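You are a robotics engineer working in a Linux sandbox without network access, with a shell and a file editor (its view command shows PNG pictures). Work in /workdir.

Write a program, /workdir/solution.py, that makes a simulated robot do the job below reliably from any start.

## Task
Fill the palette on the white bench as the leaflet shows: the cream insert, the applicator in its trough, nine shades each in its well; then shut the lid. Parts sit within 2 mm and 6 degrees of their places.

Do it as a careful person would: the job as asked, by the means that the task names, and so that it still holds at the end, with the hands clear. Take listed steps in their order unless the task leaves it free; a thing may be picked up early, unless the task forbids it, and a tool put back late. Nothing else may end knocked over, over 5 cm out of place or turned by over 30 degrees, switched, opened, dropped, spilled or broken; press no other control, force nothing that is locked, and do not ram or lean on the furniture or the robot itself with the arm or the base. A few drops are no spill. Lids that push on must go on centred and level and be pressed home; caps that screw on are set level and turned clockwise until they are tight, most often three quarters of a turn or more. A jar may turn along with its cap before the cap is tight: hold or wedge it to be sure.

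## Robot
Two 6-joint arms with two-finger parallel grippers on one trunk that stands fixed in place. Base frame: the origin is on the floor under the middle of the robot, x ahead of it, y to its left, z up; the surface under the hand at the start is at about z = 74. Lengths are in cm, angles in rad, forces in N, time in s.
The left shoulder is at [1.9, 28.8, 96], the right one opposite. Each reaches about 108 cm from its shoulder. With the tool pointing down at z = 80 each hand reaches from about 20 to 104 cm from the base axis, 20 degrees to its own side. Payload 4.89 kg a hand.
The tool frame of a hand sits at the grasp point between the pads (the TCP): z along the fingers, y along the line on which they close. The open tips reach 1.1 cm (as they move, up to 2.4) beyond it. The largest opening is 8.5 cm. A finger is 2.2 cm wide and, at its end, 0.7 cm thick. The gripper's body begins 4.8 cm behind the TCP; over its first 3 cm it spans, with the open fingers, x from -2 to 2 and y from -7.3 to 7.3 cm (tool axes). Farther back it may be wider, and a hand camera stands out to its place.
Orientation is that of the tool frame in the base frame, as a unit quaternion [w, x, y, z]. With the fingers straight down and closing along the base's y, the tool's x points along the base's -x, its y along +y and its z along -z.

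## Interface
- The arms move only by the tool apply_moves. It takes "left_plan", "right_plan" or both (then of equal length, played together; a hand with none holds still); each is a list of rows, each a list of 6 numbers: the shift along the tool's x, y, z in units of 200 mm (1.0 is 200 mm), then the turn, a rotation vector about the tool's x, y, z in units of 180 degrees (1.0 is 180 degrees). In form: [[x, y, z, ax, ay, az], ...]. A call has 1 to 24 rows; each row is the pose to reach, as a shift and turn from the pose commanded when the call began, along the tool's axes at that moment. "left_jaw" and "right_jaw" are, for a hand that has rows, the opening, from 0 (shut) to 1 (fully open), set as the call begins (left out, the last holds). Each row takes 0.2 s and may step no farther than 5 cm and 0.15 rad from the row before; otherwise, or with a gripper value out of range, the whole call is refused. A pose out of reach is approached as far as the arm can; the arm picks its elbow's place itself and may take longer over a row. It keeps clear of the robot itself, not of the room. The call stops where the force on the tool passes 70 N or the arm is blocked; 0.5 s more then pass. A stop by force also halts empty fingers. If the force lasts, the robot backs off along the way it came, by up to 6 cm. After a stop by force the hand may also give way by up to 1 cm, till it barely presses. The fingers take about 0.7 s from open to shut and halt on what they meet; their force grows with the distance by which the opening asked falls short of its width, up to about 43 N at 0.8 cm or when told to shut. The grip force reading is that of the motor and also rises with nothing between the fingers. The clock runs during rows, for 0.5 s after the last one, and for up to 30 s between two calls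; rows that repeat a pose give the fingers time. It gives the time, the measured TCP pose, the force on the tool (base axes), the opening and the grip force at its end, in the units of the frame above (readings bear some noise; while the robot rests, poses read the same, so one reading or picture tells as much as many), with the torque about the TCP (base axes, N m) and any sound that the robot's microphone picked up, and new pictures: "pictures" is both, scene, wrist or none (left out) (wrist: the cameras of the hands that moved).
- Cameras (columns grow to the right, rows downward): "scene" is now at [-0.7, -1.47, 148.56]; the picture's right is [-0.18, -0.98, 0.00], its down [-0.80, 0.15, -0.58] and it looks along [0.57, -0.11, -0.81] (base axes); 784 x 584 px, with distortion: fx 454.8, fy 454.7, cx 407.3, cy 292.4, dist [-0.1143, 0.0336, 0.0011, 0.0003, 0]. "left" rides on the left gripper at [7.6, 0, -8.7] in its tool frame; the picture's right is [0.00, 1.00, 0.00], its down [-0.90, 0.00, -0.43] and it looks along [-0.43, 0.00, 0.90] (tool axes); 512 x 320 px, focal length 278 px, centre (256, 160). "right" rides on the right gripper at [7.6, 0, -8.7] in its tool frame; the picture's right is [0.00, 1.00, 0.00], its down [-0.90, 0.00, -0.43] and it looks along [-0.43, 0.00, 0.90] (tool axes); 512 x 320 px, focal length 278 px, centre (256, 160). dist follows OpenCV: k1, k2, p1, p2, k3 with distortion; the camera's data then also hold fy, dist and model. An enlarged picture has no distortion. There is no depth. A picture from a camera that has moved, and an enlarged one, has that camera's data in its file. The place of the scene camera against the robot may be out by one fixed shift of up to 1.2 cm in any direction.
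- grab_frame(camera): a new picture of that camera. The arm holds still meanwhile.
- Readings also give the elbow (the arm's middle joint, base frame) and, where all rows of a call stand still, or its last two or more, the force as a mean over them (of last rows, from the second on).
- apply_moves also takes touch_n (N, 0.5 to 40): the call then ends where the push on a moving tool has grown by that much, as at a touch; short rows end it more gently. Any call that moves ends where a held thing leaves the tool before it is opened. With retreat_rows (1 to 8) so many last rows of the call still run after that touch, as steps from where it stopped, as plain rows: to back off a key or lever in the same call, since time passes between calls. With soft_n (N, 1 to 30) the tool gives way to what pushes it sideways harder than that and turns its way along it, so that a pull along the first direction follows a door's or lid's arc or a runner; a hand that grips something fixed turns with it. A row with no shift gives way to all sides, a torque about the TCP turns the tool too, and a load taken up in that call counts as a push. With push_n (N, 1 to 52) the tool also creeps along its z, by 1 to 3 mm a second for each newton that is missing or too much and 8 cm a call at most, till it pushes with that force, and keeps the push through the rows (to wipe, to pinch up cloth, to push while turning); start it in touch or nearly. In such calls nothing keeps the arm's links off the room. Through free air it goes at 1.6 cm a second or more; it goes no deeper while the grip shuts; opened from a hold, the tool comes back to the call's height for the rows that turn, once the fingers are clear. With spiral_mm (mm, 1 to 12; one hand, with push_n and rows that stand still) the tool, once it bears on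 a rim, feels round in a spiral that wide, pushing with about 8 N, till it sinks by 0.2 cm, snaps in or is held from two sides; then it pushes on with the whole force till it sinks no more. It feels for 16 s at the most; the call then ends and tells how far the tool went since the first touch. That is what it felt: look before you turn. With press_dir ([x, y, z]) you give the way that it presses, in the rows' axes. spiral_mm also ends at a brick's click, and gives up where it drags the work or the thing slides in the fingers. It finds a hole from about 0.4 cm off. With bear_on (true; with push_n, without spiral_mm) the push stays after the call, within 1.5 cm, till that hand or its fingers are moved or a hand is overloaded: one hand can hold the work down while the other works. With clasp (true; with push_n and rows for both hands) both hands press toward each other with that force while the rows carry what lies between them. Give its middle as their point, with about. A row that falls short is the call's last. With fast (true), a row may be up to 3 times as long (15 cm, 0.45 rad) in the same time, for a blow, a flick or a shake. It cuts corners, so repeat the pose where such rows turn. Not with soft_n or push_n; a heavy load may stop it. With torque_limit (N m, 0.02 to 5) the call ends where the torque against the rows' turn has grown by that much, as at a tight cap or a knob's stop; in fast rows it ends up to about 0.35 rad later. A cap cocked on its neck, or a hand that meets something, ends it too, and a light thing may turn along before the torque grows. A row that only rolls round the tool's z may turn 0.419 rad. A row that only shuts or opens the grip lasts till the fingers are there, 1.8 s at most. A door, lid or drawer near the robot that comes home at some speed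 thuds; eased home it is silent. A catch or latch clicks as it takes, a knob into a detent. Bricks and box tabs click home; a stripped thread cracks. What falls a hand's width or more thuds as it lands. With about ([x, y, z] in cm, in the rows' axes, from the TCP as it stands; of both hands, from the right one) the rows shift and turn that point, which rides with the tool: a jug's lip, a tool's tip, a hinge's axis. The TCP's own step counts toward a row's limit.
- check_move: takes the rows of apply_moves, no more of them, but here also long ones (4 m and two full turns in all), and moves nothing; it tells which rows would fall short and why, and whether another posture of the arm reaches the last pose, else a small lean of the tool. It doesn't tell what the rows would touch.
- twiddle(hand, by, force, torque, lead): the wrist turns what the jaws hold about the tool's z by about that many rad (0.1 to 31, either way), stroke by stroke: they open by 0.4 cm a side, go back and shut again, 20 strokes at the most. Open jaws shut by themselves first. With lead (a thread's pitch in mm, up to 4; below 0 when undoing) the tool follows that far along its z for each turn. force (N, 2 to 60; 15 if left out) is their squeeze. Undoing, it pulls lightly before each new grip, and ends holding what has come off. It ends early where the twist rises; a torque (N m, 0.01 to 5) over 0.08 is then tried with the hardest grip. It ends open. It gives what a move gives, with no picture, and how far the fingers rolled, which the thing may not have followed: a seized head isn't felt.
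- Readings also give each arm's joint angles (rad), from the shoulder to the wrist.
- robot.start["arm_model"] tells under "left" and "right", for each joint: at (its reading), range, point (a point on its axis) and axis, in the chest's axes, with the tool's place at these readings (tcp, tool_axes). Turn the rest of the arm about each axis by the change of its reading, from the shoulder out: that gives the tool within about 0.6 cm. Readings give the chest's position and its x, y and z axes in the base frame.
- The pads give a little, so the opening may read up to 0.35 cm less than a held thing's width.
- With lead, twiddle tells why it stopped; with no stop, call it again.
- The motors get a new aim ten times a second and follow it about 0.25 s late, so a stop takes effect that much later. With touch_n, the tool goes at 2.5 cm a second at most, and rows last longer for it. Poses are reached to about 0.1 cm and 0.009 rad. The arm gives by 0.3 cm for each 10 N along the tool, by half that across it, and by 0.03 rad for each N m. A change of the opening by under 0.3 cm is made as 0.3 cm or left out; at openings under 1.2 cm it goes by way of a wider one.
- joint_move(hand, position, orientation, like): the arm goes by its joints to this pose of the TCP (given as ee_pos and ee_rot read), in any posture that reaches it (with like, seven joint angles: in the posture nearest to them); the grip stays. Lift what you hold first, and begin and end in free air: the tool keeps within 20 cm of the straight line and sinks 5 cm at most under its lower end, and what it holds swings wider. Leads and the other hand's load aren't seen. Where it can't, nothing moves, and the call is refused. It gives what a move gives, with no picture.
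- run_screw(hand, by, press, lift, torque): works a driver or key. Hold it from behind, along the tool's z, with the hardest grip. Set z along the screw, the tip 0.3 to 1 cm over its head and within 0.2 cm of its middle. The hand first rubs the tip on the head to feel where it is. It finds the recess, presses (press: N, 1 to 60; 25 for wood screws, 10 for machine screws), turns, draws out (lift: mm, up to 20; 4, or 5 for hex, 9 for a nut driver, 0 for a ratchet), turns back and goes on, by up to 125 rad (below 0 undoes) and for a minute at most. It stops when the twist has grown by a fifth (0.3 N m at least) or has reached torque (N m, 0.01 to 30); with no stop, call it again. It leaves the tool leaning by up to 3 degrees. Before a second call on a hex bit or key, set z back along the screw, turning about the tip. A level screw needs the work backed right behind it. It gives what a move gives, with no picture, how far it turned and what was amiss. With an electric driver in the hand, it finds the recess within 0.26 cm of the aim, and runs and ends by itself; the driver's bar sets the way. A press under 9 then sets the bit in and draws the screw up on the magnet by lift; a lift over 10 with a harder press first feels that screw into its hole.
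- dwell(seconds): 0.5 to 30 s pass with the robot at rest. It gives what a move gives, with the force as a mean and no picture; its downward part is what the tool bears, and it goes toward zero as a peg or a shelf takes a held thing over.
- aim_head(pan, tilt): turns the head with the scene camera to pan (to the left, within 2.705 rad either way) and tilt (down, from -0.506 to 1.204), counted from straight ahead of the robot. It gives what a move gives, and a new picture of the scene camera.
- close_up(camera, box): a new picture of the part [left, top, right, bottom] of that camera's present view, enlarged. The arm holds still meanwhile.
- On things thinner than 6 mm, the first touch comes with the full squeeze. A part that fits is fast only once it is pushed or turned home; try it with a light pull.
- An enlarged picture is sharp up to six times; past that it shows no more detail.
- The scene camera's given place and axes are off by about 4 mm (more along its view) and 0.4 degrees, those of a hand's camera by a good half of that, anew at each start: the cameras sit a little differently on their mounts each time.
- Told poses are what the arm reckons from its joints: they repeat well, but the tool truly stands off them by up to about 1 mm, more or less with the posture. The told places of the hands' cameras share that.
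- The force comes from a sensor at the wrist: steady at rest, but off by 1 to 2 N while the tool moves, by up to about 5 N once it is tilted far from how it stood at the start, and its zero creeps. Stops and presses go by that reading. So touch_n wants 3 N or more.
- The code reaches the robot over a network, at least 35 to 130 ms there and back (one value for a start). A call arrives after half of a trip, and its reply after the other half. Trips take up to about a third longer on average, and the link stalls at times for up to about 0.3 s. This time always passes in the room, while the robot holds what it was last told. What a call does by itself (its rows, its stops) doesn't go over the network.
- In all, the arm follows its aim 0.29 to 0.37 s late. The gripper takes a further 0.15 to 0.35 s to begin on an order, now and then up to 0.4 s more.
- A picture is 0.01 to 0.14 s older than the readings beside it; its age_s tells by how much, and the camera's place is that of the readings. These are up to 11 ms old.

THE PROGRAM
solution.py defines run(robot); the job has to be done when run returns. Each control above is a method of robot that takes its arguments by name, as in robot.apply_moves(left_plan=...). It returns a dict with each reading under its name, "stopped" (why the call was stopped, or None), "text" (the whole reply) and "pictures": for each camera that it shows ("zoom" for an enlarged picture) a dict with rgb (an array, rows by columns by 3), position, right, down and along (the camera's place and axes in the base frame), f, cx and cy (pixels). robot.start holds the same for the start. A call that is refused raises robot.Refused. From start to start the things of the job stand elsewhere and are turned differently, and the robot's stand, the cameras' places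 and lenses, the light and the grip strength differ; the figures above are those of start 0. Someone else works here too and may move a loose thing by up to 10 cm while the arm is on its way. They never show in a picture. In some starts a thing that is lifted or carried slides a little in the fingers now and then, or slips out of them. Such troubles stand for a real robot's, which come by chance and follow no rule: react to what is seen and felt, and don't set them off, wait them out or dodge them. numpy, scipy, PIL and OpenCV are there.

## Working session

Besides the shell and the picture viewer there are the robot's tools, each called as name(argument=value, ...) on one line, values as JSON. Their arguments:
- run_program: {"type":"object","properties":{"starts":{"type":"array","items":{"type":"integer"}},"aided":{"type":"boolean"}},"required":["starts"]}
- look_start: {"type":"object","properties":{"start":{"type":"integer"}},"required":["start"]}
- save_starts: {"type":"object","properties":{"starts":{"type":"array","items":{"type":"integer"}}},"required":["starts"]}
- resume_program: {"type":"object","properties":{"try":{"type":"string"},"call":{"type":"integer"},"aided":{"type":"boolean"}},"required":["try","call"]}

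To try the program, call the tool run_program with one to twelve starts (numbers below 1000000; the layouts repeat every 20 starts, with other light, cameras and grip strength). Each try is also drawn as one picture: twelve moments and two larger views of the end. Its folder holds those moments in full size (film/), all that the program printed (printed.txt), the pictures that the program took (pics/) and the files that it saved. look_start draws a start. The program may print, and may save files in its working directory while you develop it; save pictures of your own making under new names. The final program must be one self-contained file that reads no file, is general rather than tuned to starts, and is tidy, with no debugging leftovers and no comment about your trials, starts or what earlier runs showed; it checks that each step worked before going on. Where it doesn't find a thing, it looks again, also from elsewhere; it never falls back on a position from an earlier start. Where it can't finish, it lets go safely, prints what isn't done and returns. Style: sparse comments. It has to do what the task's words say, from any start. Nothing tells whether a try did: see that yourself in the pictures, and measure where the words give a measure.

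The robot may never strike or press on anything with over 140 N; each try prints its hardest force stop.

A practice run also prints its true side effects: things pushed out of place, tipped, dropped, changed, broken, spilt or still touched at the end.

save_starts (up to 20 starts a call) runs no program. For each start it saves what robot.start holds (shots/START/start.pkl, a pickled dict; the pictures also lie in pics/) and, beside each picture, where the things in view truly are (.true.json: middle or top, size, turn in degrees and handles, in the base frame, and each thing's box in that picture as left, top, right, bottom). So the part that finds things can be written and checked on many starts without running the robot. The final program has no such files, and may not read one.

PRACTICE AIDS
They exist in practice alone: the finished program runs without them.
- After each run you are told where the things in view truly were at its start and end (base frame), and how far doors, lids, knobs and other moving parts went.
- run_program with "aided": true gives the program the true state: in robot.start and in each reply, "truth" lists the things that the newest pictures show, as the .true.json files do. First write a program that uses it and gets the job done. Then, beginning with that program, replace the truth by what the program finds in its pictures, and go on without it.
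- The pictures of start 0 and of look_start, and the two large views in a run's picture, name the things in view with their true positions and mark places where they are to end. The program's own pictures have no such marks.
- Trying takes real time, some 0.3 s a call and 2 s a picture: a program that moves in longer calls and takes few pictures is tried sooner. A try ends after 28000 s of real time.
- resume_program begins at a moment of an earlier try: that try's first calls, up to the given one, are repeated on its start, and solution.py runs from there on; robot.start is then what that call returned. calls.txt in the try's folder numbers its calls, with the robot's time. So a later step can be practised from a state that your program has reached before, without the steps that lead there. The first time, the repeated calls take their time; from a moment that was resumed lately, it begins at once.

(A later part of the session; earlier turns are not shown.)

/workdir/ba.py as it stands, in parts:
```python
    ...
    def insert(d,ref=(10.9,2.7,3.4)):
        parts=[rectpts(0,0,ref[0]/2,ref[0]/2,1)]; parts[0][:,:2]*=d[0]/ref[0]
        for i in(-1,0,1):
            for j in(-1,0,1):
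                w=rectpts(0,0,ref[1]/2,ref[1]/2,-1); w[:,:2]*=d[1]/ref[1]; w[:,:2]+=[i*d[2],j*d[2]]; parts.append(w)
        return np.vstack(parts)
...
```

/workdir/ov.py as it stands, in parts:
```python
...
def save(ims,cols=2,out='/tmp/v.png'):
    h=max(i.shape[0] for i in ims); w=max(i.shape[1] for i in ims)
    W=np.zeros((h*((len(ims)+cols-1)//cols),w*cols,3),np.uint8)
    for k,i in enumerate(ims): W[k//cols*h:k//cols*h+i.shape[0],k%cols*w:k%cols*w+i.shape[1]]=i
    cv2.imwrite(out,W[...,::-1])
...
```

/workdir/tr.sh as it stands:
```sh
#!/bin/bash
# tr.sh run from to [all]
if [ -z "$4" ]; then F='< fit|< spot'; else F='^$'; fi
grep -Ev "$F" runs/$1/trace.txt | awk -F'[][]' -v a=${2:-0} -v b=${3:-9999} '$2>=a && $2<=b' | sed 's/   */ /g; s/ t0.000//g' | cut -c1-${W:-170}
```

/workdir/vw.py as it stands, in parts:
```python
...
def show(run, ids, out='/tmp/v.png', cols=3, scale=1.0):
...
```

```bash
cd /workdir && cat vw.py; python3 vw.py 060_start113 4 0.7 145 146 147 151 152 153 154 155 156 157 158 159
```

```text
import sys, pickle, cv2, numpy as np
from PIL import Image, ImageDraw
def show(run, ids, out='/tmp/v.png', cols=3, scale=1.0):
    L = pickle.load(open(f'{run}/views.pkl','rb'))
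    ims=[]
    for i in ids:
        im=Image.fromarray(cv2.imdecode(L[i]['pic']['rgb'],1))
        k=512*scale/im.width
        im=im.resize((int(im.width*k),int(im.height*k)),Image.LANCZOS)
        ImageDraw.Draw(im).text((3,3),f'V{i}',fill=(0,255,0)); ims.append(im)
    w=max(i.width for i in ims); h=max(i.height for i in ims)
    W=Image.new('RGB',(w*cols,h*((len(ims)+cols-1)//cols)))
    for k,i in enumerate(ims): W.paste(i,((k%cols)*w,(k//cols)*h))
    W.save(out)
if __name__=='__main__':
    import glob
    run=glob.glob('runs/'+sys.argv[1]+'*')[0] if '_' not in sys.argv[1] else 'runs/'+sys.argv[1]
    show(run,[int(a) for a in sys.argv[4:]],cols=int(sys.argv[2]),scale=float(sys.argv[3]))
```

View /tmp/v.png

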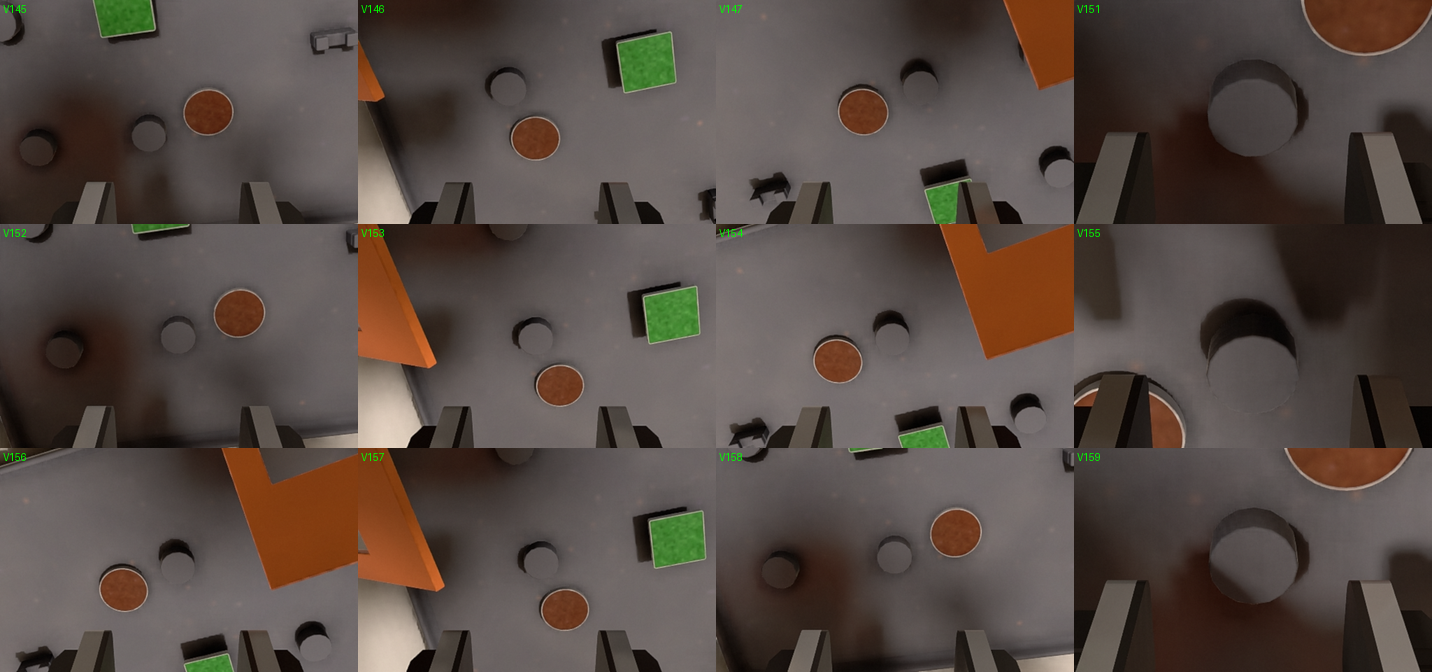

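```bash
cd /workdir && sed -n 1,330p src/a_vision.py
```

```text
"""Fills the eyeshadow palette as its leaflet shows and shuts the lid. Lengths in cm, angles in rad."""
import contextlib
import copy
import itertools

import cv2
import numpy as np
from scipy import fft, ndimage
from scipy.optimize import least_squares
from scipy.spatial.transform import Rotation

UP = np.array([0.0, 0.0, 1.0])
QUARTER = np.pi / 2
BENCH = 74.0
NO_BOXES = np.empty((0, 2, 3))

# The leaflet's rows, from the hinge toward the trough.
LEAFLET = [["ivory", "peach", "lemon"], ["pink", "coral", "marigold"], ["lilac", "berry", "cocoa"]]

# Each shade's shape, hue with its leeway (degrees), saturation, and brightness over that of the tray.
SHADES = {
    "ivory": ("square", 40, 25, (0.0, 0.4), (1.6, 99)),
    "peach": ("round", 26, 9, (0.45, 0.88), (1.45, 99)),
    "lemon": ("square", 52, 10, (0.55, 1.01), (1.2, 99)),
    "pink": ("square", -8, 14, (0.3, 0.7), (1.2, 99)),
    "coral": ("round", 3, 7, (0.55, 1.01), (1.45, 99)),
    "marigold": ("square", 33, 8, (0.8, 1.01), (1.2, 99)),
    "lilac": ("square", -92, 25, (0.2, 0.65), (1.2, 99)),
    "berry": ("round", -34, 20, (0.6, 1.01), (0.7, 99)),
    "cocoa": ("round", 19, 9, (0.45, 1.01), (0.4, 1.45)),
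}

# The palette's frame lies in the middle of its rim's plane, with y toward the hinge.
PALETTE_HALF = (6.2, 7.25)
PALETTE_HEIGHT = 1.2
POCKET_Y, POCKET_HALF, POCKET_DEPTH = 1.05, 5.5, 0.48
TROUGH_Y, TROUGH_HALF = -5.75, 0.8
HINGE_Y, LID_LENGTH, LID_OPEN, LID_SHUT_HEIGHT = 7.2, 14.5, np.radians(140), 0.4
INSERT_HALF, INSERT_THICK, WELL_HALF, PITCH = 5.45, 0.3, 1.36, 3.4
PAN_HALF, POWDER_HALF, LABEL_RADIUS, PAN_THICK = 1.3, 1.245, 0.95, 0.35
STICK_RADIUS, HANDLE_HALF, FERRULE_END, STICK_HALF = 0.35, 2.62, 3.63, 5.05
WELLS = {shade: np.array([(column - 1) * PITCH, (1 - row) * PITCH, 0.0])
         for row, shades in enumerate(LEAFLET) for column, shade in enumerate(shades)}


# ---------------------------------------------------------------- geometry

def wrap(angle, period=2 * np.pi):
    return (angle + period / 2) % period - period / 2


def spin(vector):
    return Rotation.from_rotvec(vector).as_matrix()


def apart(a, b):
    return float(np.hypot(*(a - b)[:2]))


def grid(xs, ys):
    return np.array([[x, y, 0.0] for x in xs for y in ys])


class Pose:
    def __init__(self, place, axes):
        self.p, self.R = np.array(place, float), np.array(axes, float)

    @classmethod
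    def level(cls, place, yaw):
        return cls(place, spin(UP * yaw))

    @classmethod
    def leaning(cls, place, yaw, swing):
        return cls(place, spin(swing) @ spin(UP * yaw))

    def __call__(self, points):
        return self.p + np.asarray(points, float) @ self.R.T

    def __matmul__(self, other):
        return Pose(self(other.p), self.R @ other.R)

    def local(self, points):
        return (points - self.p) @ self.R

    def inverse(self):
        return Pose(-self.p @ self.R, self.R.T)

    def nudged(self, change):
        """Shifted and turned along its own axes."""
        return Pose(self(change[:3]), self.R @ spin(change[3:]))

    def advanced(self, shift):
        """Shifted along its own axes."""
        return Pose(self(shift), self.R)

    def moved(self, shift):
        return Pose(self.p + shift, self.R)

    def at_height(self, z):
        return Pose([*self.p[:2], z], self.R)

    def change_to(self, other):
        return np.r_[self.local(other.p), Rotation.from_matrix(self.R.T @ other.R).as_rotvec()]

    @property
    def yaw(self):
        return float(np.arctan2(self.R[1, 0] - self.R[0, 1], self.R[0, 0] + self.R[1, 1]))

    @property
    def swing(self):
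        """The turn about a level axis that is left when the yaw is taken out."""
        return Rotation.from_matrix(self.R @ spin(-UP * self.yaw)).as_rotvec()

    @property
    def tilt(self):
        return float(np.arccos(np.clip(self.R[2, 2], -1, 1)))


def mean_pose(poses):
    yaw = np.angle(sum(np.exp(1j * pose.yaw) for pose in poses))
    return Pose.level(np.mean([pose.p for pose in poses], 0), yaw)


def inside_boxes(points, boxes):
    """How far points lie outside the nearest box; boxes are pairs of low and high corners."""
    points = points[..., None, :]
    return np.maximum(boxes[:, 0] - points, points - boxes[:, 1]).max(-1).min(-1)


def behind_boxes(eye, points, boxes):
    ray = points[..., None, :] - eye
    ray = np.where(np.abs(ray) < 1e-9, 1e-9, ray)
    a, b = (boxes[:, 0] - eye) / ray, (boxes[:, 1] - eye) / ray
    enter, leave = np.minimum(a, b).max(-1), np.maximum(a, b).min(-1)
    return ((enter < leave) & (enter < 1) & (leave > 0)).any(-1)


# ---------------------------------------------------------------- pictures

def white_of(rgb):
    """The colour cast: the commonest tint among the bright pixels."""
    pixels = rgb[::3, ::3].reshape(-1, 3).astype(float)
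    pixels = pixels[(pixels.max(1) < 250) & (pixels.min(1) > 30)]
    if len(pixels) < 50:
        return np.ones(3)
    tint = np.log(pixels) - np.log(pixels).mean(1, keepdims=True)
    weight = pixels.min(1) ** 2
    mode = np.average(tint, 0, weight)
    for spread in (0.2, 0.1, 0.05, 0.05):
        mode = np.average(tint, 0, weight * np.exp(-((tint - mode) ** 2).sum(1) / (2 * spread ** 2)) + 1e-9)
    return np.exp(mode)


def hue_saturation(rgb):
    hsv = cv2.cvtColor(np.asarray(rgb, np.float32).reshape(1, -1, 3), cv2.COLOR_RGB2HSV)[0]
    return wrap(hsv[:, 0], 360), hsv[:, 1]


class View:
    """A picture with its camera; `boxes`, in the frame `tool`, hide what lies behind them."""

    def __init__(self, picture, white=None, mount=np.zeros(6), tool=None, boxes=None):
        self.white = white_of(picture["rgb"]) if white is None else white
        self.image = (picture["rgb"] / self.white).astype(np.float32)
        self.told = Pose(picture["position"], np.array([picture[k] for k in ("right", "down", "along")]).T)
        self.camera = self.told.nudged(mount)
        self.focal, self.centre = picture["f"], np.array([picture["cx"], picture["cy"]]) - 0.5
        self.tool, self.boxes = tool, boxes
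        self.brightest = np.percentile(self.image[::4, ::4].min(-1), 90)
        self.searches = {}

    def pixels(self, points):
        q = self.camera.local(points)
        return self.focal * q[..., :2] / np.maximum(q[..., 2:], 1e-3) + self.centre

    def density(self, point):
        return self.focal / np.linalg.norm(point - self.camera.p)

    def shows(self, points):
        pixels = self.pixels(points)
        seen = ((pixels > 1) & (pixels < np.array(self.image.shape[1::-1]) - 2)).all(-1)
        if self.boxes is not None:
            seen &= ~behind_boxes(self.tool.local(self.camera.p), self.tool.local(points), self.boxes)
        return seen

    def colours(self, points, blur=0.0):
        image = cv2.GaussianBlur(self.image, (0, 0), blur) if blur > 0.4 else self.image
        pixels = self.pixels(points).astype(np.float32)
        rows = pixels.reshape(-1, pixels.shape[-2], 2)
        found = cv2.remap(image, rows[..., 0], rows[..., 1], cv2.INTER_LINEAR, borderMode=cv2.BORDER_REPLICATE)
        return found.reshape(*pixels.shape[:-1], 3)

    def hidden_by(self, boxes):
        view = copy.copy(self)
        view.boxes, view.searches = np.r_[self.boxes, boxes], {}
        return view

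    def faces(self, pose):
        sight = pose.local(self.camera.p)
        return sight[2] > 0.4 * np.linalg.norm(sight)

    def visible_colours(self, points):
        return self.colours(points)[self.shows(points)]

    def roughness(self, points):
        """For those of the points that show: 0 on bare ground, up to 1 at the edge of anything."""
        around = points[:, None] + grid(*[(-0.05, 0.05)] * 2)
        logs = np.log(self.colours(around, 0.07 * self.density(points[0])) + 12)
        return np.minimum(np.linalg.norm(np.ptp(logs, axis=1), axis=-1) / 0.15, 1)[self.shows(points)]

    def at_height(self, point, z):
        """Where the ray through a point comes to that height."""
        ray = point - self.camera.p
        return self.camera.p + ray * (z - self.camera.p[2]) / ray[2]

    def on_plane(self, pixels, pose, camera=None, height=0.0):
        """Where the pixels' rays come to that height in a pose's frame."""
        camera = camera or self.camera
        rays = np.c_[(pixels - self.centre) / self.focal, np.ones(len(pixels))] @ camera.R.T @ pose.R
        eye = pose.local(camera.p)
        return eye + rays * ((height - eye[2]) / rays[:, 2])[:, None]


# ---------------------------------------------------------------- outlines

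SAMPLES = 9
EDGE_SWELL = 0.015


def edge(start, end, normal, wall, piece, height=0.0):
    """A straight top edge in pieces; its normal points off the face, over a wall that deep."""
    start, end = np.array([*start, height]), np.array([*end, height])
    count = max(1, round(np.linalg.norm(end - start) / piece))
    points = np.linspace(start, end, count * SAMPLES).reshape(count, SAMPLES, 3)
    return [(row, np.tile([*normal, 0.0], (SAMPLES, 1)), wall) for row in points]


def rectangle(middle, half, outward, wall, piece, corner=0.2):
    pieces = []
    for axis, sign in itertools.product((0, 1), (-1, 1)):
        normal = np.eye(2)[axis] * sign
        along = np.eye(2)[1 - axis] * (half[1 - axis] - corner)
        foot = np.array(middle[:2]) + normal * half[axis]
        pieces += edge(foot - along, foot + along, normal * outward, wall, piece)
    return pieces


def circle(radius, wall, count):
    angles = np.linspace(0, 2 * np.pi, count * SAMPLES, endpoint=False).reshape(count, SAMPLES)
    normals = np.stack([np.cos(angles), np.sin(angles), 0 * angles], -1)
    return [(row * radius, row, wall) for row in normals]


class Outline:
    """Edge pieces, with `contrast`, which rates the colour profiles taken across them."""

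    def __init__(self, pieces, contrast):
        self.points, self.normals, self.walls = (np.array(column) for column in zip(*pieces))
        self.contrast = contrast


def orange_ends(profiles):
    return -np.gradient(profiles[..., 0] - profiles[..., 2], axis=-1)


def cream_ends(profiles):
    return -np.gradient(profiles.mean(-1), axis=-1) / 5


def colour_changes(profiles):
    slope = np.gradient(profiles, axis=-2)
    grey = slope.mean(-1, keepdims=True)
    return np.sqrt(((slope - grey) ** 2).sum(-1) + 0.4 * grey[..., 0] ** 2)


def tint_changes(profiles):
    """Rises where the colour departs from that of the face, whatever the shading."""
    tint = profiles[:, :4].mean(1, keepdims=True) + 1e-3
    tint /= np.linalg.norm(tint, axis=-1, keepdims=True)
    foreign = np.linalg.norm(profiles - (profiles * tint).sum(-1, keepdims=True) * tint, axis=-1)
    ceiling = np.linalg.norm(profiles[:, :4].mean(1), axis=-1, keepdims=True) + 40
    return np.gradient(np.minimum(foreign, ceiling), axis=-1)


def trace(view, pose, outline, reach):
    """Finds, within reach of each piece, the first clear edge met on the way off the face."""
    density = view.density(pose.p)
    step = max(0.5 / density, reach / 40)
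    offsets = np.arange(-reach - 2 * step, reach + 2.5 * step, step)
    middle, normal = outline.points[:, SAMPLES // 2], outline.normals[:, SAMPLES // 2]
    eye = pose.local(view.camera.p)
    wall_shown = np.maximum(((eye - middle) * normal).sum(1) * outline.walls / eye[2], 0)
    points = pose(outline.points[:, :, None] + outline.normals[:, :, None] * offsets[:, None])
    usable = view.shows(pose(outline.points[:, ::SAMPLES // 2])).all(1)
    ranked = np.sort(view.colours(points), axis=1)
    profiles = ndimage.gaussian_filter1d(ranked[:, 2:-2].mean(1), max(0.7, 0.012 / step), axis=1)
    strength = outline.contrast(profiles) / (step * density) * view.shows(points[:, SAMPLES // 2])
    inner = strength[:, 1:-1]
    peaks = (inner >= strength[:, :-2]) & (inner > strength[:, 2:]) & (strength[:, 2:] != 0)
    peaks &= inner > np.maximum(0.4 * inner.max(1, keepdims=True), 0.5)
    found = np.flatnonzero(usable & peaks.any(1))
    at = peaks[found].argmax(1) + 1
    before, top, after = (strength[found, at + k] for k in (-1, 0, 1))
    shift = offsets[at] + step * 0.5 * (before - after) / (before - 2 * top + after)
    pixels = view.pixels(pose(middle[found] + normal[found] * shift[:, None]))
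    scale = np.sqrt(0.012 ** 2 + (0.4 / density) ** 2 + wall_shown[found] ** 2)
    return Trace(view, pixels, middle[found], normal[found], scale, int(usable.sum()))


class Trace:
    def __init__(self, view, pixels, points, normals, scale, sought):
        self.view, self.pixels, self.points, self.normals = view, pixels, points, normals
        self.scale, self.sought = scale, sought

    def misfit(self, pose, camera=None, swell=0.0):
        seen = self.view.on_plane(self.pixels, pose, camera, self.points[:, 2])
        return (((seen - self.points) * self.normals).sum(1) - swell) / self.scale


def solve(misfit, spread, start, leeway):
    """Robust least squares over parameters that are zero but for `spread`."""
    spread = np.asarray(spread, float)

    def residuals(scaled):
        errors = misfit(scaled * spread)
        return np.r_[np.sign(errors) * leeway * np.sqrt(np.log1p((errors / leeway) ** 2)), scaled]

    return least_squares(residuals, start / spread, method="lm", xtol=1e-4, ftol=1e-4).x * spread
```

```bash
cd /workdir && sed -n 330,601p src/a_vision.py
```

```text
def fit(views, outline, guess, spread, reach=0.3, slack=0.03):
    """Refines a pose on the edges in the views, whose cameras may stand off by `slack`.

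    Gives the pose with the share of edges that agree.
    """
    slacks = [slack] * (2 * len(views)) if len(views) > 1 else []

    def poses(values):
        pose = guess.nudged(values[:6])
        return [pose.moved([x, y, 0]) for x, y in values[7:].reshape(-1, 2)] or [pose]

    def misfits(values):
        return [t.misfit(pose, swell=values[6]) for t, pose in zip(traces, poses(values))]

    change = np.zeros(7 + len(slacks))
    for distance, leeway in ((reach, 8), (reach * 0.7, 4), (0.12, 2), (0.1, 1.5)):
        traces = [trace(view, pose, outline, max(distance, 3 / view.density(pose.p)))
                  for view, pose in zip(views, poses(change))]
        change = solve(lambda values: np.concatenate(misfits(values)), (*spread, EDGE_SWELL, *slacks), change, leeway)
    agreeing = [t.normals[np.abs(misfit) < 2.5] for t, misfit in zip(traces, misfits(change))]
    normals = np.concatenate(agreeing)[:, :2]
    pinned = np.linalg.eigvalsh(normals.T @ normals)[0] > 1.5
    return guess.nudged(change[:6]), len(normals) / sum(t.sought for t in traces) if pinned else 0.0


def calibrate(views, outline, guess):
    """Finds the camera's true seat on the hand from views of one level outline at a known height."""
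    traces = []
    for view, start in views:
        pose, _ = fit([view], outline, start, (0.3, 0.3, 0.4, 0.01, 0.01, 0.03), 0.4)
        traces.append(trace(view, pose, outline, max(0.1, 3 / view.density(pose.p))))

    def misfit(values):
        pose = guess.nudged(np.r_[values[6:8], 0, 0, 0, values[8]])
        return np.concatenate([t.misfit(pose, t.view.told.nudged(values[:6])) for t in traces])

    values = np.zeros(9)
    for leeway in (20, 4, 1.5):
        values = solve(misfit, (0.3, 0.3, 0.3, 0.006, 0.006, 0.006, 1, 1, 0.1), values, leeway)
    share = np.sum(np.abs(misfit(values)) < 2.5) / max(1, sum(t.sought for t in traces))
    return values[:6], guess.nudged(np.r_[values[6:8], 0, 0, 0, values[8]]), share


# ---------------------------------------------------------------- searching a picture

def candidates(view, outline, centre, radius, turns, density, count):
    """Poses near `centre` at which the picture's edges run along the outline, best first."""
    size = np.abs(outline.points).max() * np.sqrt(2)
    cells = fft.next_fast_len(int(2 * (radius + size) * density) + 2)
    axis = (np.arange(cells) - cells // 2) / density
    points = centre + np.stack([*np.meshgrid(axis, axis, indexing="ij"), np.zeros((cells, cells))], -1)
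    plan = np.log(view.colours(points, 0.5 * view.density(centre) / density) + 12)
    plan = cv2.GaussianBlur(plan, (0, 0), 0.8)
    slope = np.gradient(plan, axis=0) + 1j * np.gradient(plan, axis=1)
    grey = slope.mean(-1, keepdims=True)
    slope = np.concatenate([2 * (slope - grey), grey], -1)
    seen = cv2.resize(view.shows(points[::2, ::2]).astype(np.float32), (cells, cells))
    field = (slope ** 2).sum(-1) / ((np.abs(slope) ** 2).sum(-1) + 0.03 ** 2)
    spectrum = fft.fft2((field * seen).astype(np.complex64))
    edges = outline.points.reshape(-1, 3)
    ahead = edges + 0.01 * np.cross(UP, outline.normals.reshape(-1, 3))
    plane, scores = Pose.level(centre, 0), []
    for turn in turns:
        places, next_places = (view.on_plane(view.pixels(centre + a @ turn.T), plane) @ [density, density * 1j, 0]
                               for a in (edges, ahead))
        template = np.zeros((cells, cells), np.complex64)
        at = np.round(places.real).astype(int) % cells, np.round(places.imag).astype(int) % cells
        np.add.at(template, at, -np.exp(2j * np.angle(next_places - places)) / len(places))
        scores.append(fft.ifft2(spectrum * fft.fft2(template).conj()).real)
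    scores = np.array(scores) * (np.abs(points - centre).max(-1) <= radius)
    peaks = np.argwhere((scores > 0.2) & (scores == ndimage.maximum_filter(scores, (3, 5, 5), mode="wrap")))
    peaks = sorted(map(tuple, peaks), key=lambda peak: -scores[peak])[:count]
    return [(float(scores[peak]), Pose(points[peak[1:]], turns[peak[0]])) for peak in peaks]


def share_of(colours, hue, hue_range, low, high=1.01):
    if len(colours) == 0:
        return 0.0
    hues, saturations = hue_saturation(colours)
    hue_fits = (np.abs(wrap(hues - hue, 360)) < hue_range) | (saturations < 0.16)
    return float(np.mean(hue_fits & (saturations >= low) & (saturations < high)))


def tray_around(view, points):
    """The brightness at the points if they lie on a dark tray, else None."""
    colours = view.visible_colours(points)
    if len(colours) < len(points) / 3:
        return None
    colour = np.median(colours, 0)
    return colour.mean() if colour.mean() < 0.65 * view.brightest and np.ptp(colour) < 0.25 * colour.max() else None


def shows_label(view, pose):
    """Whether there is a white disc on grey metal, as on a pan's back."""
    ring = np.array([points[0] for points, _, _ in circle(1, 0, 24)])
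    label, metal = pose(ring * (LABEL_RADIUS - 0.17)), pose(ring * (LABEL_RADIUS + 0.17))
    shown = view.shows(label) & view.shows(metal)
    label, metal = view.colours(label)[shown], view.colours(metal)[shown]
    plain = np.all([np.ptp(colours, axis=1) < 0.3 * colours.max(1) for colours in (label, metal)], 0)
    return np.sum(plain & (metal.mean(1) < 0.85 * label.mean(1))) > max(10, 0.75 * shown.sum())


class Part:
    """What can be searched for: an outline, the turns at which it repeats and a test of its colours.

    A part's frame lies on its top (the applicator's on its axis). `perch` is that frame's height over the
    palette's rim while the part rests in its tray, `depth` how far below the frame the fingertips take it,
    `bite` how far at the least, `shifts` how far off its middle they may, and `agreement` the share of its
    edges that a true find shows.
    """

    leans, bite = (0.15, 0.3), 0.24

    def spot(self, view, centre, radius, avoid=(), leaning=False):
        """The best match in the picture as (score, pose), or None."""
        key = (id(self.outline), *centre, radius, leaning)
        if key not in view.searches:
            swings = [lean * np.array([np.cos(a), np.sin(a), 0]) for lean in self.leans
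                      for a in np.linspace(0, 2 * np.pi, int(4 + 10 * lean), endpoint=False)] if leaning else [0 * UP]
            turns = [spin(swing) @ spin(UP * k * self.period / self.turns)
                     for swing in swings if not leaning or view.faces(Pose(centre, spin(swing)))
                     for k in range(self.turns)]
            view.searches[key] = candidates(view, self.outline, centre, radius, turns, self.density, 150)
        rated = [(score * self.likeness(view, pose), pose) for score, pose in view.searches[key]
                 if all(apart(pose.p, place) > 1.5 for place in avoid)]
        best = max(rated, key=lambda match: match[0], default=(0, None))
        return best if best[0] > self.least else None

    @property
    def held_outline(self):
        return self.outline

    def upright(self, pose):
        """The pose without any turn that the part's shape doesn't show."""
        return pose

    def leans_much(self, pose):
        return pose.tilt * self.half[0] > 0.2

    @property
    def blocks(self):
        """The middle and half size of each solid piece."""
        return [((0, 0), self.half)]

    def corners(self, pose):
        return np.array([pose(list(itertools.product((x - a, x + a), (y - b, y + b), self.heights)))
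                         for (x, y), (a, b) in self.blocks]).reshape(-1, 3)

    def boxes(self, pose):
        corners = self.corners(pose).reshape(-1, 8, 3)
        return np.stack([corners.min(1) - 0.1, corners.max(1) + 0.1], 1)


class Palette(Part):
    name, period, turns, density, least = "palette", 2 * np.pi, 90, 3.5, 0.35
    half, agreement = PALETTE_HALF, 0.6
    outline = Outline(edge((-5.9, -7.25), (5.9, -7.25), (0, -1), PALETTE_HEIGHT, 1.3)
                      + edge((-6.2, -6.9), (-6.2, 6.5), (-1, 0), PALETTE_HEIGHT, 1.3)
                      + edge((6.2, -6.9), (6.2, 6.5), (1, 0), PALETTE_HEIGHT, 1.3)
                      + rectangle((0, POCKET_Y), (POCKET_HALF, POCKET_HALF), -1, POCKET_DEPTH, 1.3, 0.4)
                      + rectangle((0, TROUGH_Y), (POCKET_HALF, TROUGH_HALF), -1, 0.8, 1.3, 0.4),
                      orange_ends)

    def rim_share(self, view, pose):
        rim = np.r_[grid((-5.85, 5.85), np.linspace(-6.5, 6.5, 14)), grid(np.linspace(-5, 5, 11), (-6.9, -4.7, 6.9))]
        return share_of(view.visible_colours(pose(rim)), 24, 13, 0.5)

    def likeness(self, view, pose):
        trough = grid(np.linspace(-5, 5, 11), TROUGH_Y + np.linspace(-0.6, 0.6, 7))
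        green = share_of(view.visible_colours(pose(trough)), 110, 50, 0.25)
        shown = view.shows(pose(self.outline.points[:, 0])).mean()
        return self.rim_share(view, pose) * min(1.0, 0.58 + green / 0.25) / max(0.6, shown)


def well_edges(middles, piece):
    return [part for middle in middles
            for part in rectangle(middle, (WELL_HALF, WELL_HALF), -1, INSERT_THICK, piece)]


class Insert(Part):
    name, period, turns, density, least = "insert", QUARTER, 30, 6, 0.3
    half, heights = (INSERT_HALF, INSERT_HALF), (-INSERT_THICK, 0.0)
    width, opening, squeeze, loose, depth, perch = 2 * (PITCH - WELL_HALF), 4.8, 3.65, 4.5, 0.65, 0.4
    bite, shifts, agreement = 0.38, (0.0, -PITCH, PITCH), 0.65
    outline = Outline(well_edges(WELLS.values(), 0.8) + rectangle((0, 0), (INSERT_HALF,) * 2, 1, INSERT_THICK, 1.3),
                      cream_ends)
    ribs = PITCH * np.array([-1.5, -0.5, 0.5, 1.5])
    blocks = [(np.roll([rib, 0], k), np.roll([PITCH / 2 - WELL_HALF, INSERT_HALF], k)) for rib in ribs for k in (0, 1)]

    def likeness(self, view, pose):
        along = np.linspace(-5, 5, 9)
        colours = view.visible_colours(pose(np.r_[grid(self.ribs, along), grid(along, self.ribs)]))
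        return share_of(colours, 40, 25, 0.0, 0.5)


class Applicator(Part):
    name, period, turns, density, least = "applicator", np.pi, 45, 8, 0.3
    half, heights = (STICK_HALF, STICK_RADIUS), (-STICK_RADIUS, STICK_RADIUS)
    width, opening, squeeze, loose, depth, perch = 2 * STICK_RADIUS, 2.0, 0.3, 1.3, 0.5, 0.42
    shifts, agreement = (0.0, -1.3, 1.3), 0.55
    pieces = [piece for side in (-1, 1) for piece in
              edge((-2.4, side * STICK_RADIUS), (2.4, side * STICK_RADIUS), (0, side), 0, 0.6)
              + edge((side * HANDLE_HALF, -0.12), (side * HANDLE_HALF, 0.12), (side, 0), 0, 0.12, 0.34)
              + edge((side * FERRULE_END, -0.12), (side * FERRULE_END, 0.12), (side, 0), 0, 0.12, 0.28)]
    outline, on_dark = Outline(pieces, colour_changes), Outline(pieces, cream_ends)

    def upright(self, pose):
        x, y, z = pose.R[:, 0]
        return Pose(pose.p, spin(UP * np.arctan2(y, x)) @ spin([0, -np.arcsin(z), 0]))

    def likeness(self, view, pose):
        handle, *ends = (view.visible_colours(pose(grid(xs, (-0.1, 0, 0.1)) + 0.2 * UP)) for xs in (
            np.linspace(-2.2, 2.2, 9), (-3.3, -3.1, -2.9), (2.9, 3.1, 3.3), (-4.6, -4.3, -4.0), (4.0, 4.3, 4.6)))
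        if min(len(colours) for colours in (handle, *ends)) == 0:
            return 0.0
        copper = min(share_of(ferrule, 28, 16, 0.25) for ferrule in ends[:2])
        dark = max(np.median(tip) for tip in ends[2:]) < 0.45 * np.median(handle)
        on_tray = tray_around(view, pose(grid(np.linspace(-2, 2, 5), (-1.6, 1.6)))) is not None
        return dark * share_of(handle, 40, 25, 0.0, 0.45) * min(1.0, 3 * copper) * (1.0 if on_tray else 0.7)


class Pan(Part):
    density, least, leans, agreement = 10, 0.4, (0.3, 0.55, 0.8, 1.05), 0.82
    half, heights = (PAN_HALF, PAN_HALF), (-PAN_THICK, 0.0)
    width, opening, squeeze, loose, depth, perch = 2 * PAN_HALF, 3.4, 2.2, 2.68, 0.54, 0.45
    outlines = {"square": Outline(rectangle((0, 0), (POWDER_HALF,) * 2, 1, 0, 0.5), tint_changes),
                "round": Outline(circle(POWDER_HALF, 0, 16), tint_changes)}
    pale = Outline(rectangle((0, 0), ((POWDER_HALF + PAN_HALF) / 2,) * 2, 1, 0, 0.5), colour_changes)

    def __init__(self, name):
        self.name = name
        self.shape, self.hue, self.hue_range, self.saturation, self.over_tray = SHADES[name]
        self.outline = self.pale if name == "ivory" else self.outlines[self.shape]
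        self.period, self.turns = (QUARTER, 12) if self.shape == "square" else (0.0, 1)
        self.shifts = (0.0, -0.6, 0.6, -1.1, 1.1) if self.shape == "square" else (0.0, -0.5, 0.5)

    @property
    def held_outline(self):
        return self.outlines[self.shape]

    def likeness(self, view, pose):
        colours = view.visible_colours(pose(grid(*[np.linspace(-0.65, 0.65, 5)] * 2)))
        if len(colours) < 10:
            return 0.0
        colour = np.median(colours, 0)
        if not share_of(colour[None], self.hue, self.hue_range, *self.saturation):
            return 0.0
        around = pose(self.outline.points[:, 0] + self.outline.normals[:, 0] * 0.45)
        if self.name == "ivory" and colour.max() < 0.8 * np.median(view.colours(around).max(-1)):
            return 0.0
        if shows_label(view, pose):
            return 0.0
        tray = tray_around(view, pose(self.outline.points[:, 0] * 1.9))
        if tray is None:
            return 0.7
        return float(self.over_tray[0] < colour.max() / tray < self.over_tray[1])


class UpturnedPan(Pan):
    """A pan that lies face down."""

    agreement, label = 0.65, circle(LABEL_RADIUS, 0, 16)
    outlines = {"square": Outline(label + rectangle((0, 0), Pan.half, 1, PAN_THICK, 0.7), colour_changes),
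                "round": Outline(label + circle(PAN_HALF, PAN_THICK, 8), colour_changes)}

    def __init__(self, name):
        super().__init__(name)
        self.outline = self.held_outline

    def likeness(self, view, pose):
        return float(shows_label(view, pose))
```

```bash
cd /workdir && W=150 ./tr.sh 060_start109 485 760 | grep -v "measure \|settle\|find_place\|TRUE\|AIM" | cut -c1-150 | head -90
```

```text
[485] < check right pink (V122 V123 V124) -> <50.02 -11.31 75.07 y-10.2 t0.003>
[485] < is_seated right pink <50.02 -11.31 75.07 y-10.2 t0.003> -> True
[485] < check right coral (V119 V120 V121) -> <53.40 -11.86 75.08 y-9.7 t0.014>
[485] < is_seated right coral <53.40 -11.86 75.08 y-9.7 t0.014> -> True
[485] < go_over -> None
[485] > fill marigold False
[485] > locate right marigold 0.00 False
[487] < locate -> (V125)
[490] < on_perch right marigold V126 <46.43 -41.93 75.72 y-1.8 t0.014> -> <46.48 -41.93 75.61 y-1.7>
[492] < feel_to right <46.48 -41.95 77.46 y-1.7> -> False
[493] jaw 2.20 -> 2.55 18.70 lift 0.70 <46.47 -41.95 77.47 y-1.6 t0.006>
[494] < in_hand right V127 marigold <0.03 0.02 -1.86 y0.0 t0.006> (0.07 0.06 0.01 0.00 0.01 0.02) -> <0.01 0.01 -1.86 y0.1 t0.017>
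[494] < grip right marigold <46.48 -41.93 75.61 y-1.7> <46.48 -41.95 77.46 y-1.7> True -> <0.01 0.01 -1.86 y0.1 t0.017>
[495] < route right <56.74 -12.50 78.95 y-9.8> arr -> (<56.74 -12.50 78.95 y-9.8>)
[496] !! stopped in row 5 (right hand): the held thing left the tool; the commanded pose is now the measured one
[496] < put_in right marigold <0.01 0.01 -1.86 y0.1 t0.017> -> None
[498] jaw 3.40 -> 3.39 0.00 lift -0.30 <50.27 -31.28 79.56 y-4.6 t0.006>
[498] > lies_face_down marigold
[498] > locate right marigold 0.00 True
[505] < locate -> ()
[505] > look_around right marigold [ 48.582 -35.993 75.16 ]
[507] > lies_there marigold <54.68 -27.09 75.00 y22.5>
[511] < lies_there -> True
[511] < look_around -> True
[511] < lies_face_down -> True
[511] > turn_over marigold
[512] > locate right marigold 0.39 True
[518] < locate -> (V134 V135 V136)
[521] < on_perch right marigold V137 <54.67 -27.03 74.73 y79.6 t0.004> -> <54.67 -27.03 74.73 y79.6 t0.004>
[523] < feel_to right <54.88 -25.95 76.58 y79.6> -> False
[524] jaw 2.20 -> 2.55 17.80 lift 5.00 <54.93 -25.94 76.76 y79.4>
[525] < in_hand right V138 marigold <-1.12 0.01 -2.03 y0.0 t0.004> (0.07 0.06 0.01 0.00 0.01 0.02) -> <-1.17 0.02 -2.03 y-0.4 t0.004>
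[525] < grip right marigold <54.67 -27.03 74.73 y79.6 t0.004> <54.88 -25.95 76.58 y79.6> True -> <-1.17 0.02 -2.03 y-0.4 t0.004>
[530] > take_over left right marigold <53.19 2.03 108.78 y-31.5 t1.571>
[536] < take_over -> None
[542] jaw 3.40 -> 3.39 0.20 lift 0.70 <54.91 -25.88 76.70 y79.5 t0.006>
[542] < turn_over -> (left None)
[542] > lies_face_down marigold
[542] > locate right marigold 0.00 True
[550] < locate -> (V142 V143 V144)
[550] < lies_face_down -> True
[550] > turn_over marigold
[551] > locate right marigold 0.77 True
[557] < locate -> (V145 V146 V147)
[560] < on_perch right marigold V148 <54.68 -27.03 74.74 y55.4 t0.002> -> <54.68 -27.03 74.74 y55.4 t0.002>
[562] < feel_to right <54.70 -27.04 76.59 y55.4> -> True
[563] jaw 2.20 -> 2.60 19.00 lift 3.10 <54.71 -27.01 76.78 y55.3 t0.002>
[564] < in_hand right V149 marigold <-0.03 0.02 -2.04 y0.0 t0.001> (0.07 0.06 0.01 0.00 0.01 0.02) -> <-0.05 0.02 -2.04 y-0.0 t0.002>
[564] < grip right marigold <54.68 -27.03 74.74 y55.4 t0.002> <54.70 -27.04 76.59 y55.4> True -> <-0.05 0.02 -2.04 y-0.0 t0.002>
[569] > take_over left right marigold <53.18 2.07 109.97 y-31.5 t1.571>
[580] < feel_to left <53.86 3.67 110.16 y-23.1 t1.571> -> False
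[581] jaw 2.20 -> 2.60 18.90 lift 1.90 <53.86 3.74 110.14 y-23.2 t1.571>
[582] < in_hand left V151 marigold <0.02 0.07 -1.91 y0.0 t0.004> (0.07 0.06 0.01 0.00 0.01 0.02) -> <0.15 0.07 -1.91 y-0.3 t0.005>
[582] < grip left marigold <53.13 1.97 110.08 y-23.1 t1.571> <53.86 3.67 110.16 y-23.1 t1.571> True -> <0.15 0.07 -1.91 y-0.3 t0.005>
[583] jaw 3.40 -> 3.47 0.00 lift -3.60 <51.95 -0.05 110.18 y58.5 t1.573>
[583] < take_over -> <0.15 0.07 -1.91 y-0.3 t0.005>
[588] < turn_over -> (left <0.15 0.07 -1.91 y-0.3 t0.005>)
[589] < route left <56.59 -12.54 78.92 y-9.5> arr -> (<56.59 -12.54 78.92 y-9.5>)
[591] < in_hand left V152 marigold <0.15 0.07 -1.91 y-0.3 t0.005> (0.00 0.06 0.25 0.00 0.02 0.02) -> <0.15 0.07 -1.73 y-1.2 t0.048>
[595] < feel_to left <56.70 -12.44 77.57 y-8.2> 0.15 -> False
[596] < in_hand left V154 marigold <0.15 0.07 -1.73 y-1.2 t0.048> (0.00 0.06 0.25 0.00 0.02 0.02) -> <0.16 0.07 -1.56 y-1.6 t0.027>
[597] jaw 2.68 -> 2.63 0.10 lift 0.20 <56.70 -12.44 77.57 y-8.1 t0.002>
[597] < put_in left marigold <0.15 0.07 -1.91 y-0.3 t0.005> -> None
[599] jaw 3.40 -> 3.44 0.00 lift -0.20 <56.70 -12.45 78.17 y-8.1 t0.002>
[607] < check left marigold (V155 V156 V157) -> None
[607] > lies_face_down marigold
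[608] > locate right marigold 0.00 True
[614] < locate -> ()
[614] > look_around right marigold [ 56.854 -12.388 75.13 ]
[623] < look_around -> False
[623] < lies_face_down -> False
[623] > locate right marigold -0.14 True
[629] < locate -> ()
[629] > look_around right marigold [ 56.854 -12.388 75.13 ]
[638] < look_around -> False
[638] > search marigold
[638] > survey (marigold) 0.00
[643] < survey -> True
[643] < search -> None
[643] > locate right marigold -0.13 True
[649] < locate -> (V176 V177 V178)
[652] < on_perch right marigold V179 <49.50 -35.51 74.73 y73.5 t0.041> -> <49.50 -35.51 74.73 y73.5 t0.041>
[654] < feel_to right <50.07 -35.70 76.58 y-16.5> -> False
[655] jaw 2.20 -> 2.55 19.00 lift 5.40 <50.11 -35.69 76.78 y-16.4>
[656] < in_hand right V180 marigold <-0.63 0.02 -2.05 y0.0 t0.041> (0.07 0.06 0.01 0.00 0.01 0.02) -> <-0.62 0.02 -2.06 y-0.1 t0.051>
[656] < grip right marigold <49.50 -35.51 74.73 y73.5 t0.041> <50.07 -35.70 76.58 y-16.5> True -> <-0.62 0.02 -2.06 y-0.1 t0.051>
[657] < route right <57.48 -12.55 79.03 y-10.1> arr -> (<57.48 -12.55 79.03 y-10.1>)
[659] < in_hand right V181 marigold <-0.62 0.02 -2.06 y-0.1 t0.051> (0.00 0.06 0.25 0.00 0.02 0.02) -> <-0.63 0.02 -2.12 y-0.0 t0.010>
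[663] < feel_to right <57.34 -12.59 77.70 y-10.0 t0.004> 0.15 -> False
[671] < in_hand right V183 marigold <-0.63 0.02 -2.12 y-0.0 t0.010> (0.00 0.06 0.25 0.00 0.02 0.02) -> <-0.63 0.02 -2.17 y-0.2 t0.014>
```

```bash
cd /workdir && python3 vw.py 060_start109 4 0.7 128 129 130 131 134 137 138 150 151 152 154 155
```

```text
(no output)
```

View /tmp/v.png

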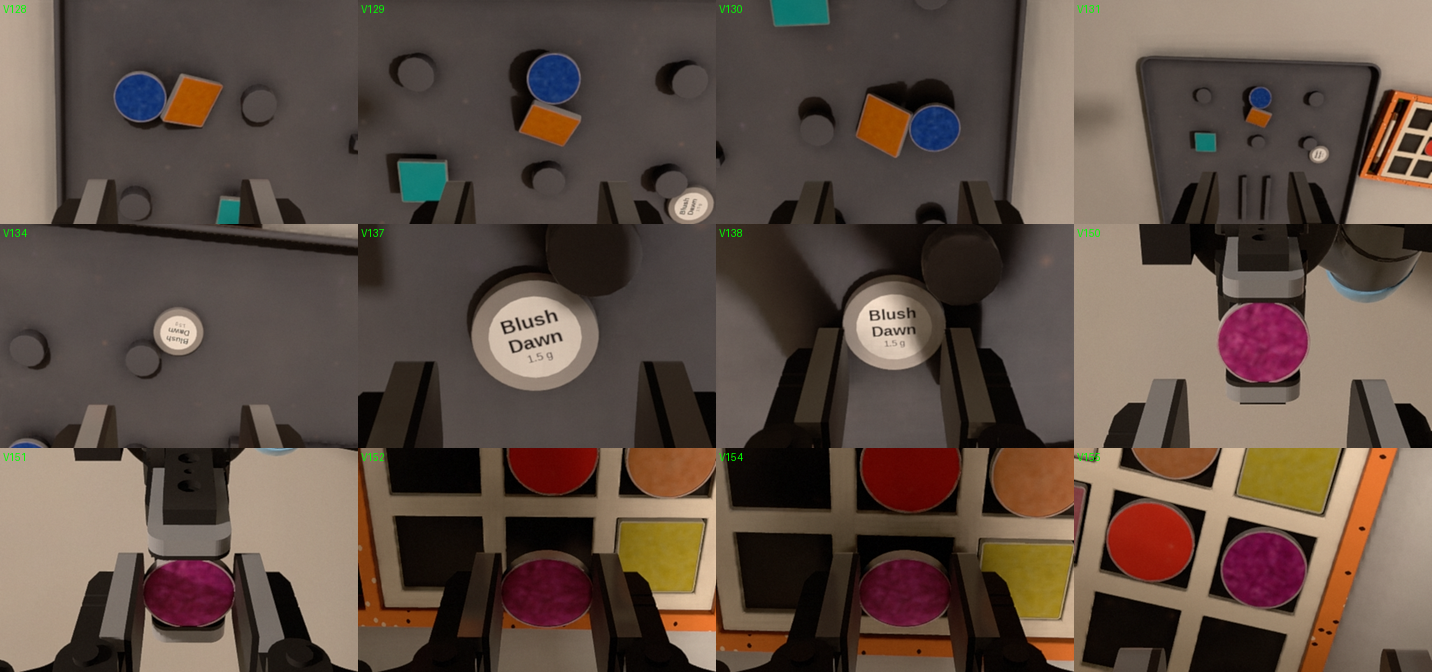

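```bash
cd /workdir && W=150 ./tr.sh 060_start109 25 75 | grep -v "measure \|settle\|find_place\|TRUE\|AIM" | cut -c1-150 | head -24; python3 - <<'EOF'
import sys; sys.path.insert(0,'/workdir')
from vw import show
show('runs/060_start109',[11,12,14,15,16,17],'/tmp/a.png',3,0.8)
show('runs/060_start134',[56,57,58],'/tmp/b.png',3,0.8)
from PIL import Image
a,b=Image.open('/tmp/a.png'),Image.open('/tmp/b.png')
W=Image.new('RGB',(a.width,a.height+b.height)); W.paste(a,(0,0)); W.paste(b,(0,a.height)); W.save('/tmp/v.png')
EOF
```

```text
[25] < locate -> (V11)
[29] < on_perch right insert V12 <62.08 -35.33 75.59 y88.4 t0.003> -> <62.05 -35.35 75.57 y88.4 t0.001>
[31] < feel_to right <62.05 -35.35 77.14 y88.4> -> False
[32] jaw 3.65 -> 4.03 19.00 lift 2.20 <62.12 -35.35 77.20 y88.2 t0.002>
[33] < in_hand right V13 insert <-0.00 0.00 -1.63 y0.0 t0.001> (0.07 0.06 0.01 0.00 0.01 0.02) -> <0.02 0.10 -1.62 y0.1 t0.004>
[33] < grip right insert <62.05 -35.35 75.57 y88.4 t0.001> <62.05 -35.35 77.14 y88.4> True -> <0.02 0.10 -1.62 y0.1 t0.004>
[34] < route right <52.82 -9.25 78.79 y-13.0> arr -> (<52.82 -9.25 78.79 y-13.0>)
[35] !! stopped in row 9 (right hand): the held thing left the tool; the commanded pose is now the measured one
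[35] < put_in right insert <0.02 0.10 -1.62 y0.1 t0.004> -> None
[37] jaw 4.80 -> 4.79 0.10 lift 0.00 <56.83 -20.58 79.31 y31.0 t0.003>
[37] > locate right insert 0.54 True
[44] < locate -> (V14 V15 V16)
[47] < on_perch right insert V17 <58.18 -23.86 75.40 y44.8 t0.087> -> <58.18 -23.86 75.40 y44.8 t0.087>
[49] < feel_to right <58.24 -24.08 77.06 y44.8 t0.087> -> True
[50] jaw 3.65 -> 3.64 4.10 lift 9.00 <58.30 -24.12 77.58 y44.8 t0.089>
[51] jaw 4.80 -> 4.79 0.00 lift -0.20 <58.30 -24.12 77.61 y44.8 t0.090>
[51] < grip right insert <58.18 -23.86 75.40 y44.8 t0.087> <58.24 -24.08 77.06 y44.8 t0.087> True -> None
[51] > locate right insert 0.78 True
[59] < locate -> (V18 V19 V20)
[62] < on_perch right insert V21 <58.30 -23.88 75.38 y44.8 t0.085> -> <58.30 -23.88 75.38 y44.8 t0.085>
[64] < feel_to right <58.21 -24.10 77.05 y-45.2 t0.085> -> True
[65] jaw 3.65 -> 4.03 18.60 lift 2.50 <58.24 -24.10 77.33 y-45.1 t0.088>
[66] < in_hand right V22 insert <-0.01 0.10 -1.96 y-0.0 t0.007> (0.07 0.06 0.01 0.00 0.01 0.02) -> <-0.06 0.04 -1.94 y-0.1 t0.006>
[66] < grip right insert <58.30 -23.88 75.38 y44.8 t0.085> <58.21 -24.10 77.05 y-45.2 t0.085> True -> <-0.06 0.04 -1.94 y-0.1 t0.006>
```

View /tmp/v.png

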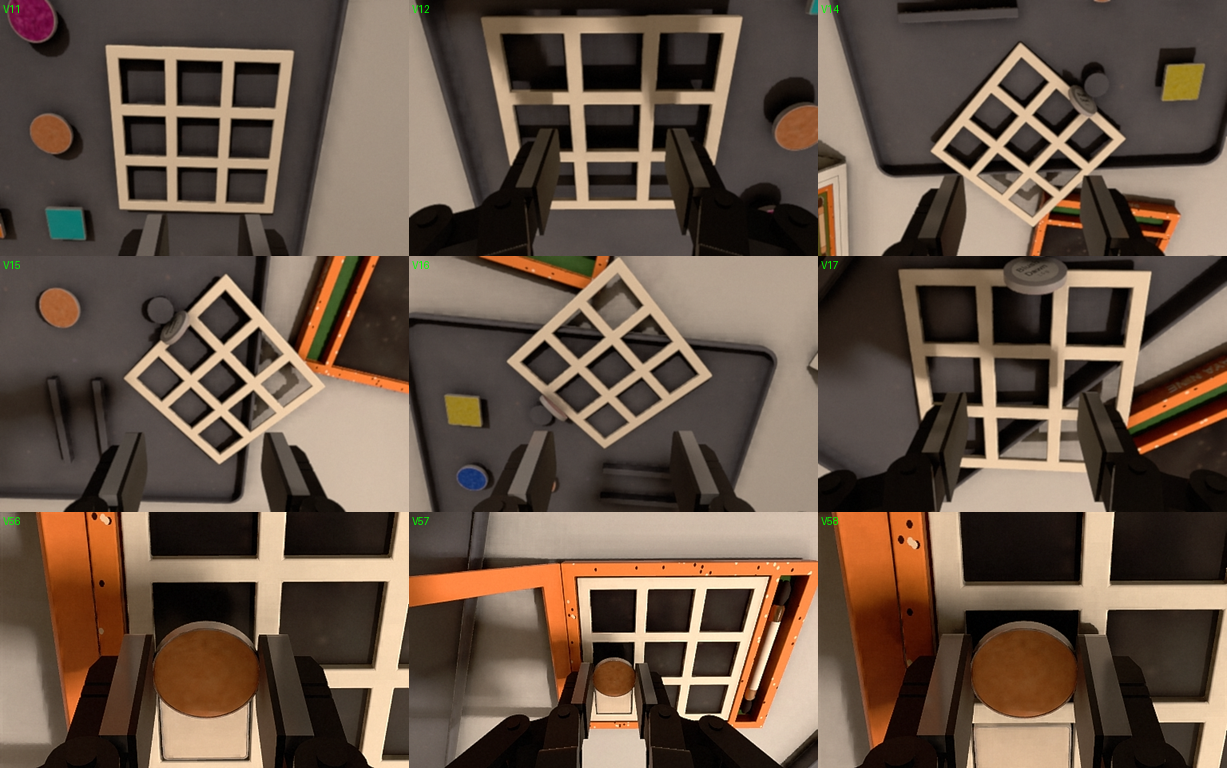

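```bash
cd /workdir && cat > solution.py <<'EOF'
def run(robot):
    s = robot.start
    print({k: v for k, v in s.items() if k.startswith('right') and 'joint' not in k})
    r = robot.apply_moves(right_plan=[[0] * 6] * 3, right_jaw=2.68 / 8.5, pictures="wrist")
    print(r['text'])
    r = robot.dwell(seconds=0.5)
    print(r['text'])
EOF
```

```text
(no output)
```

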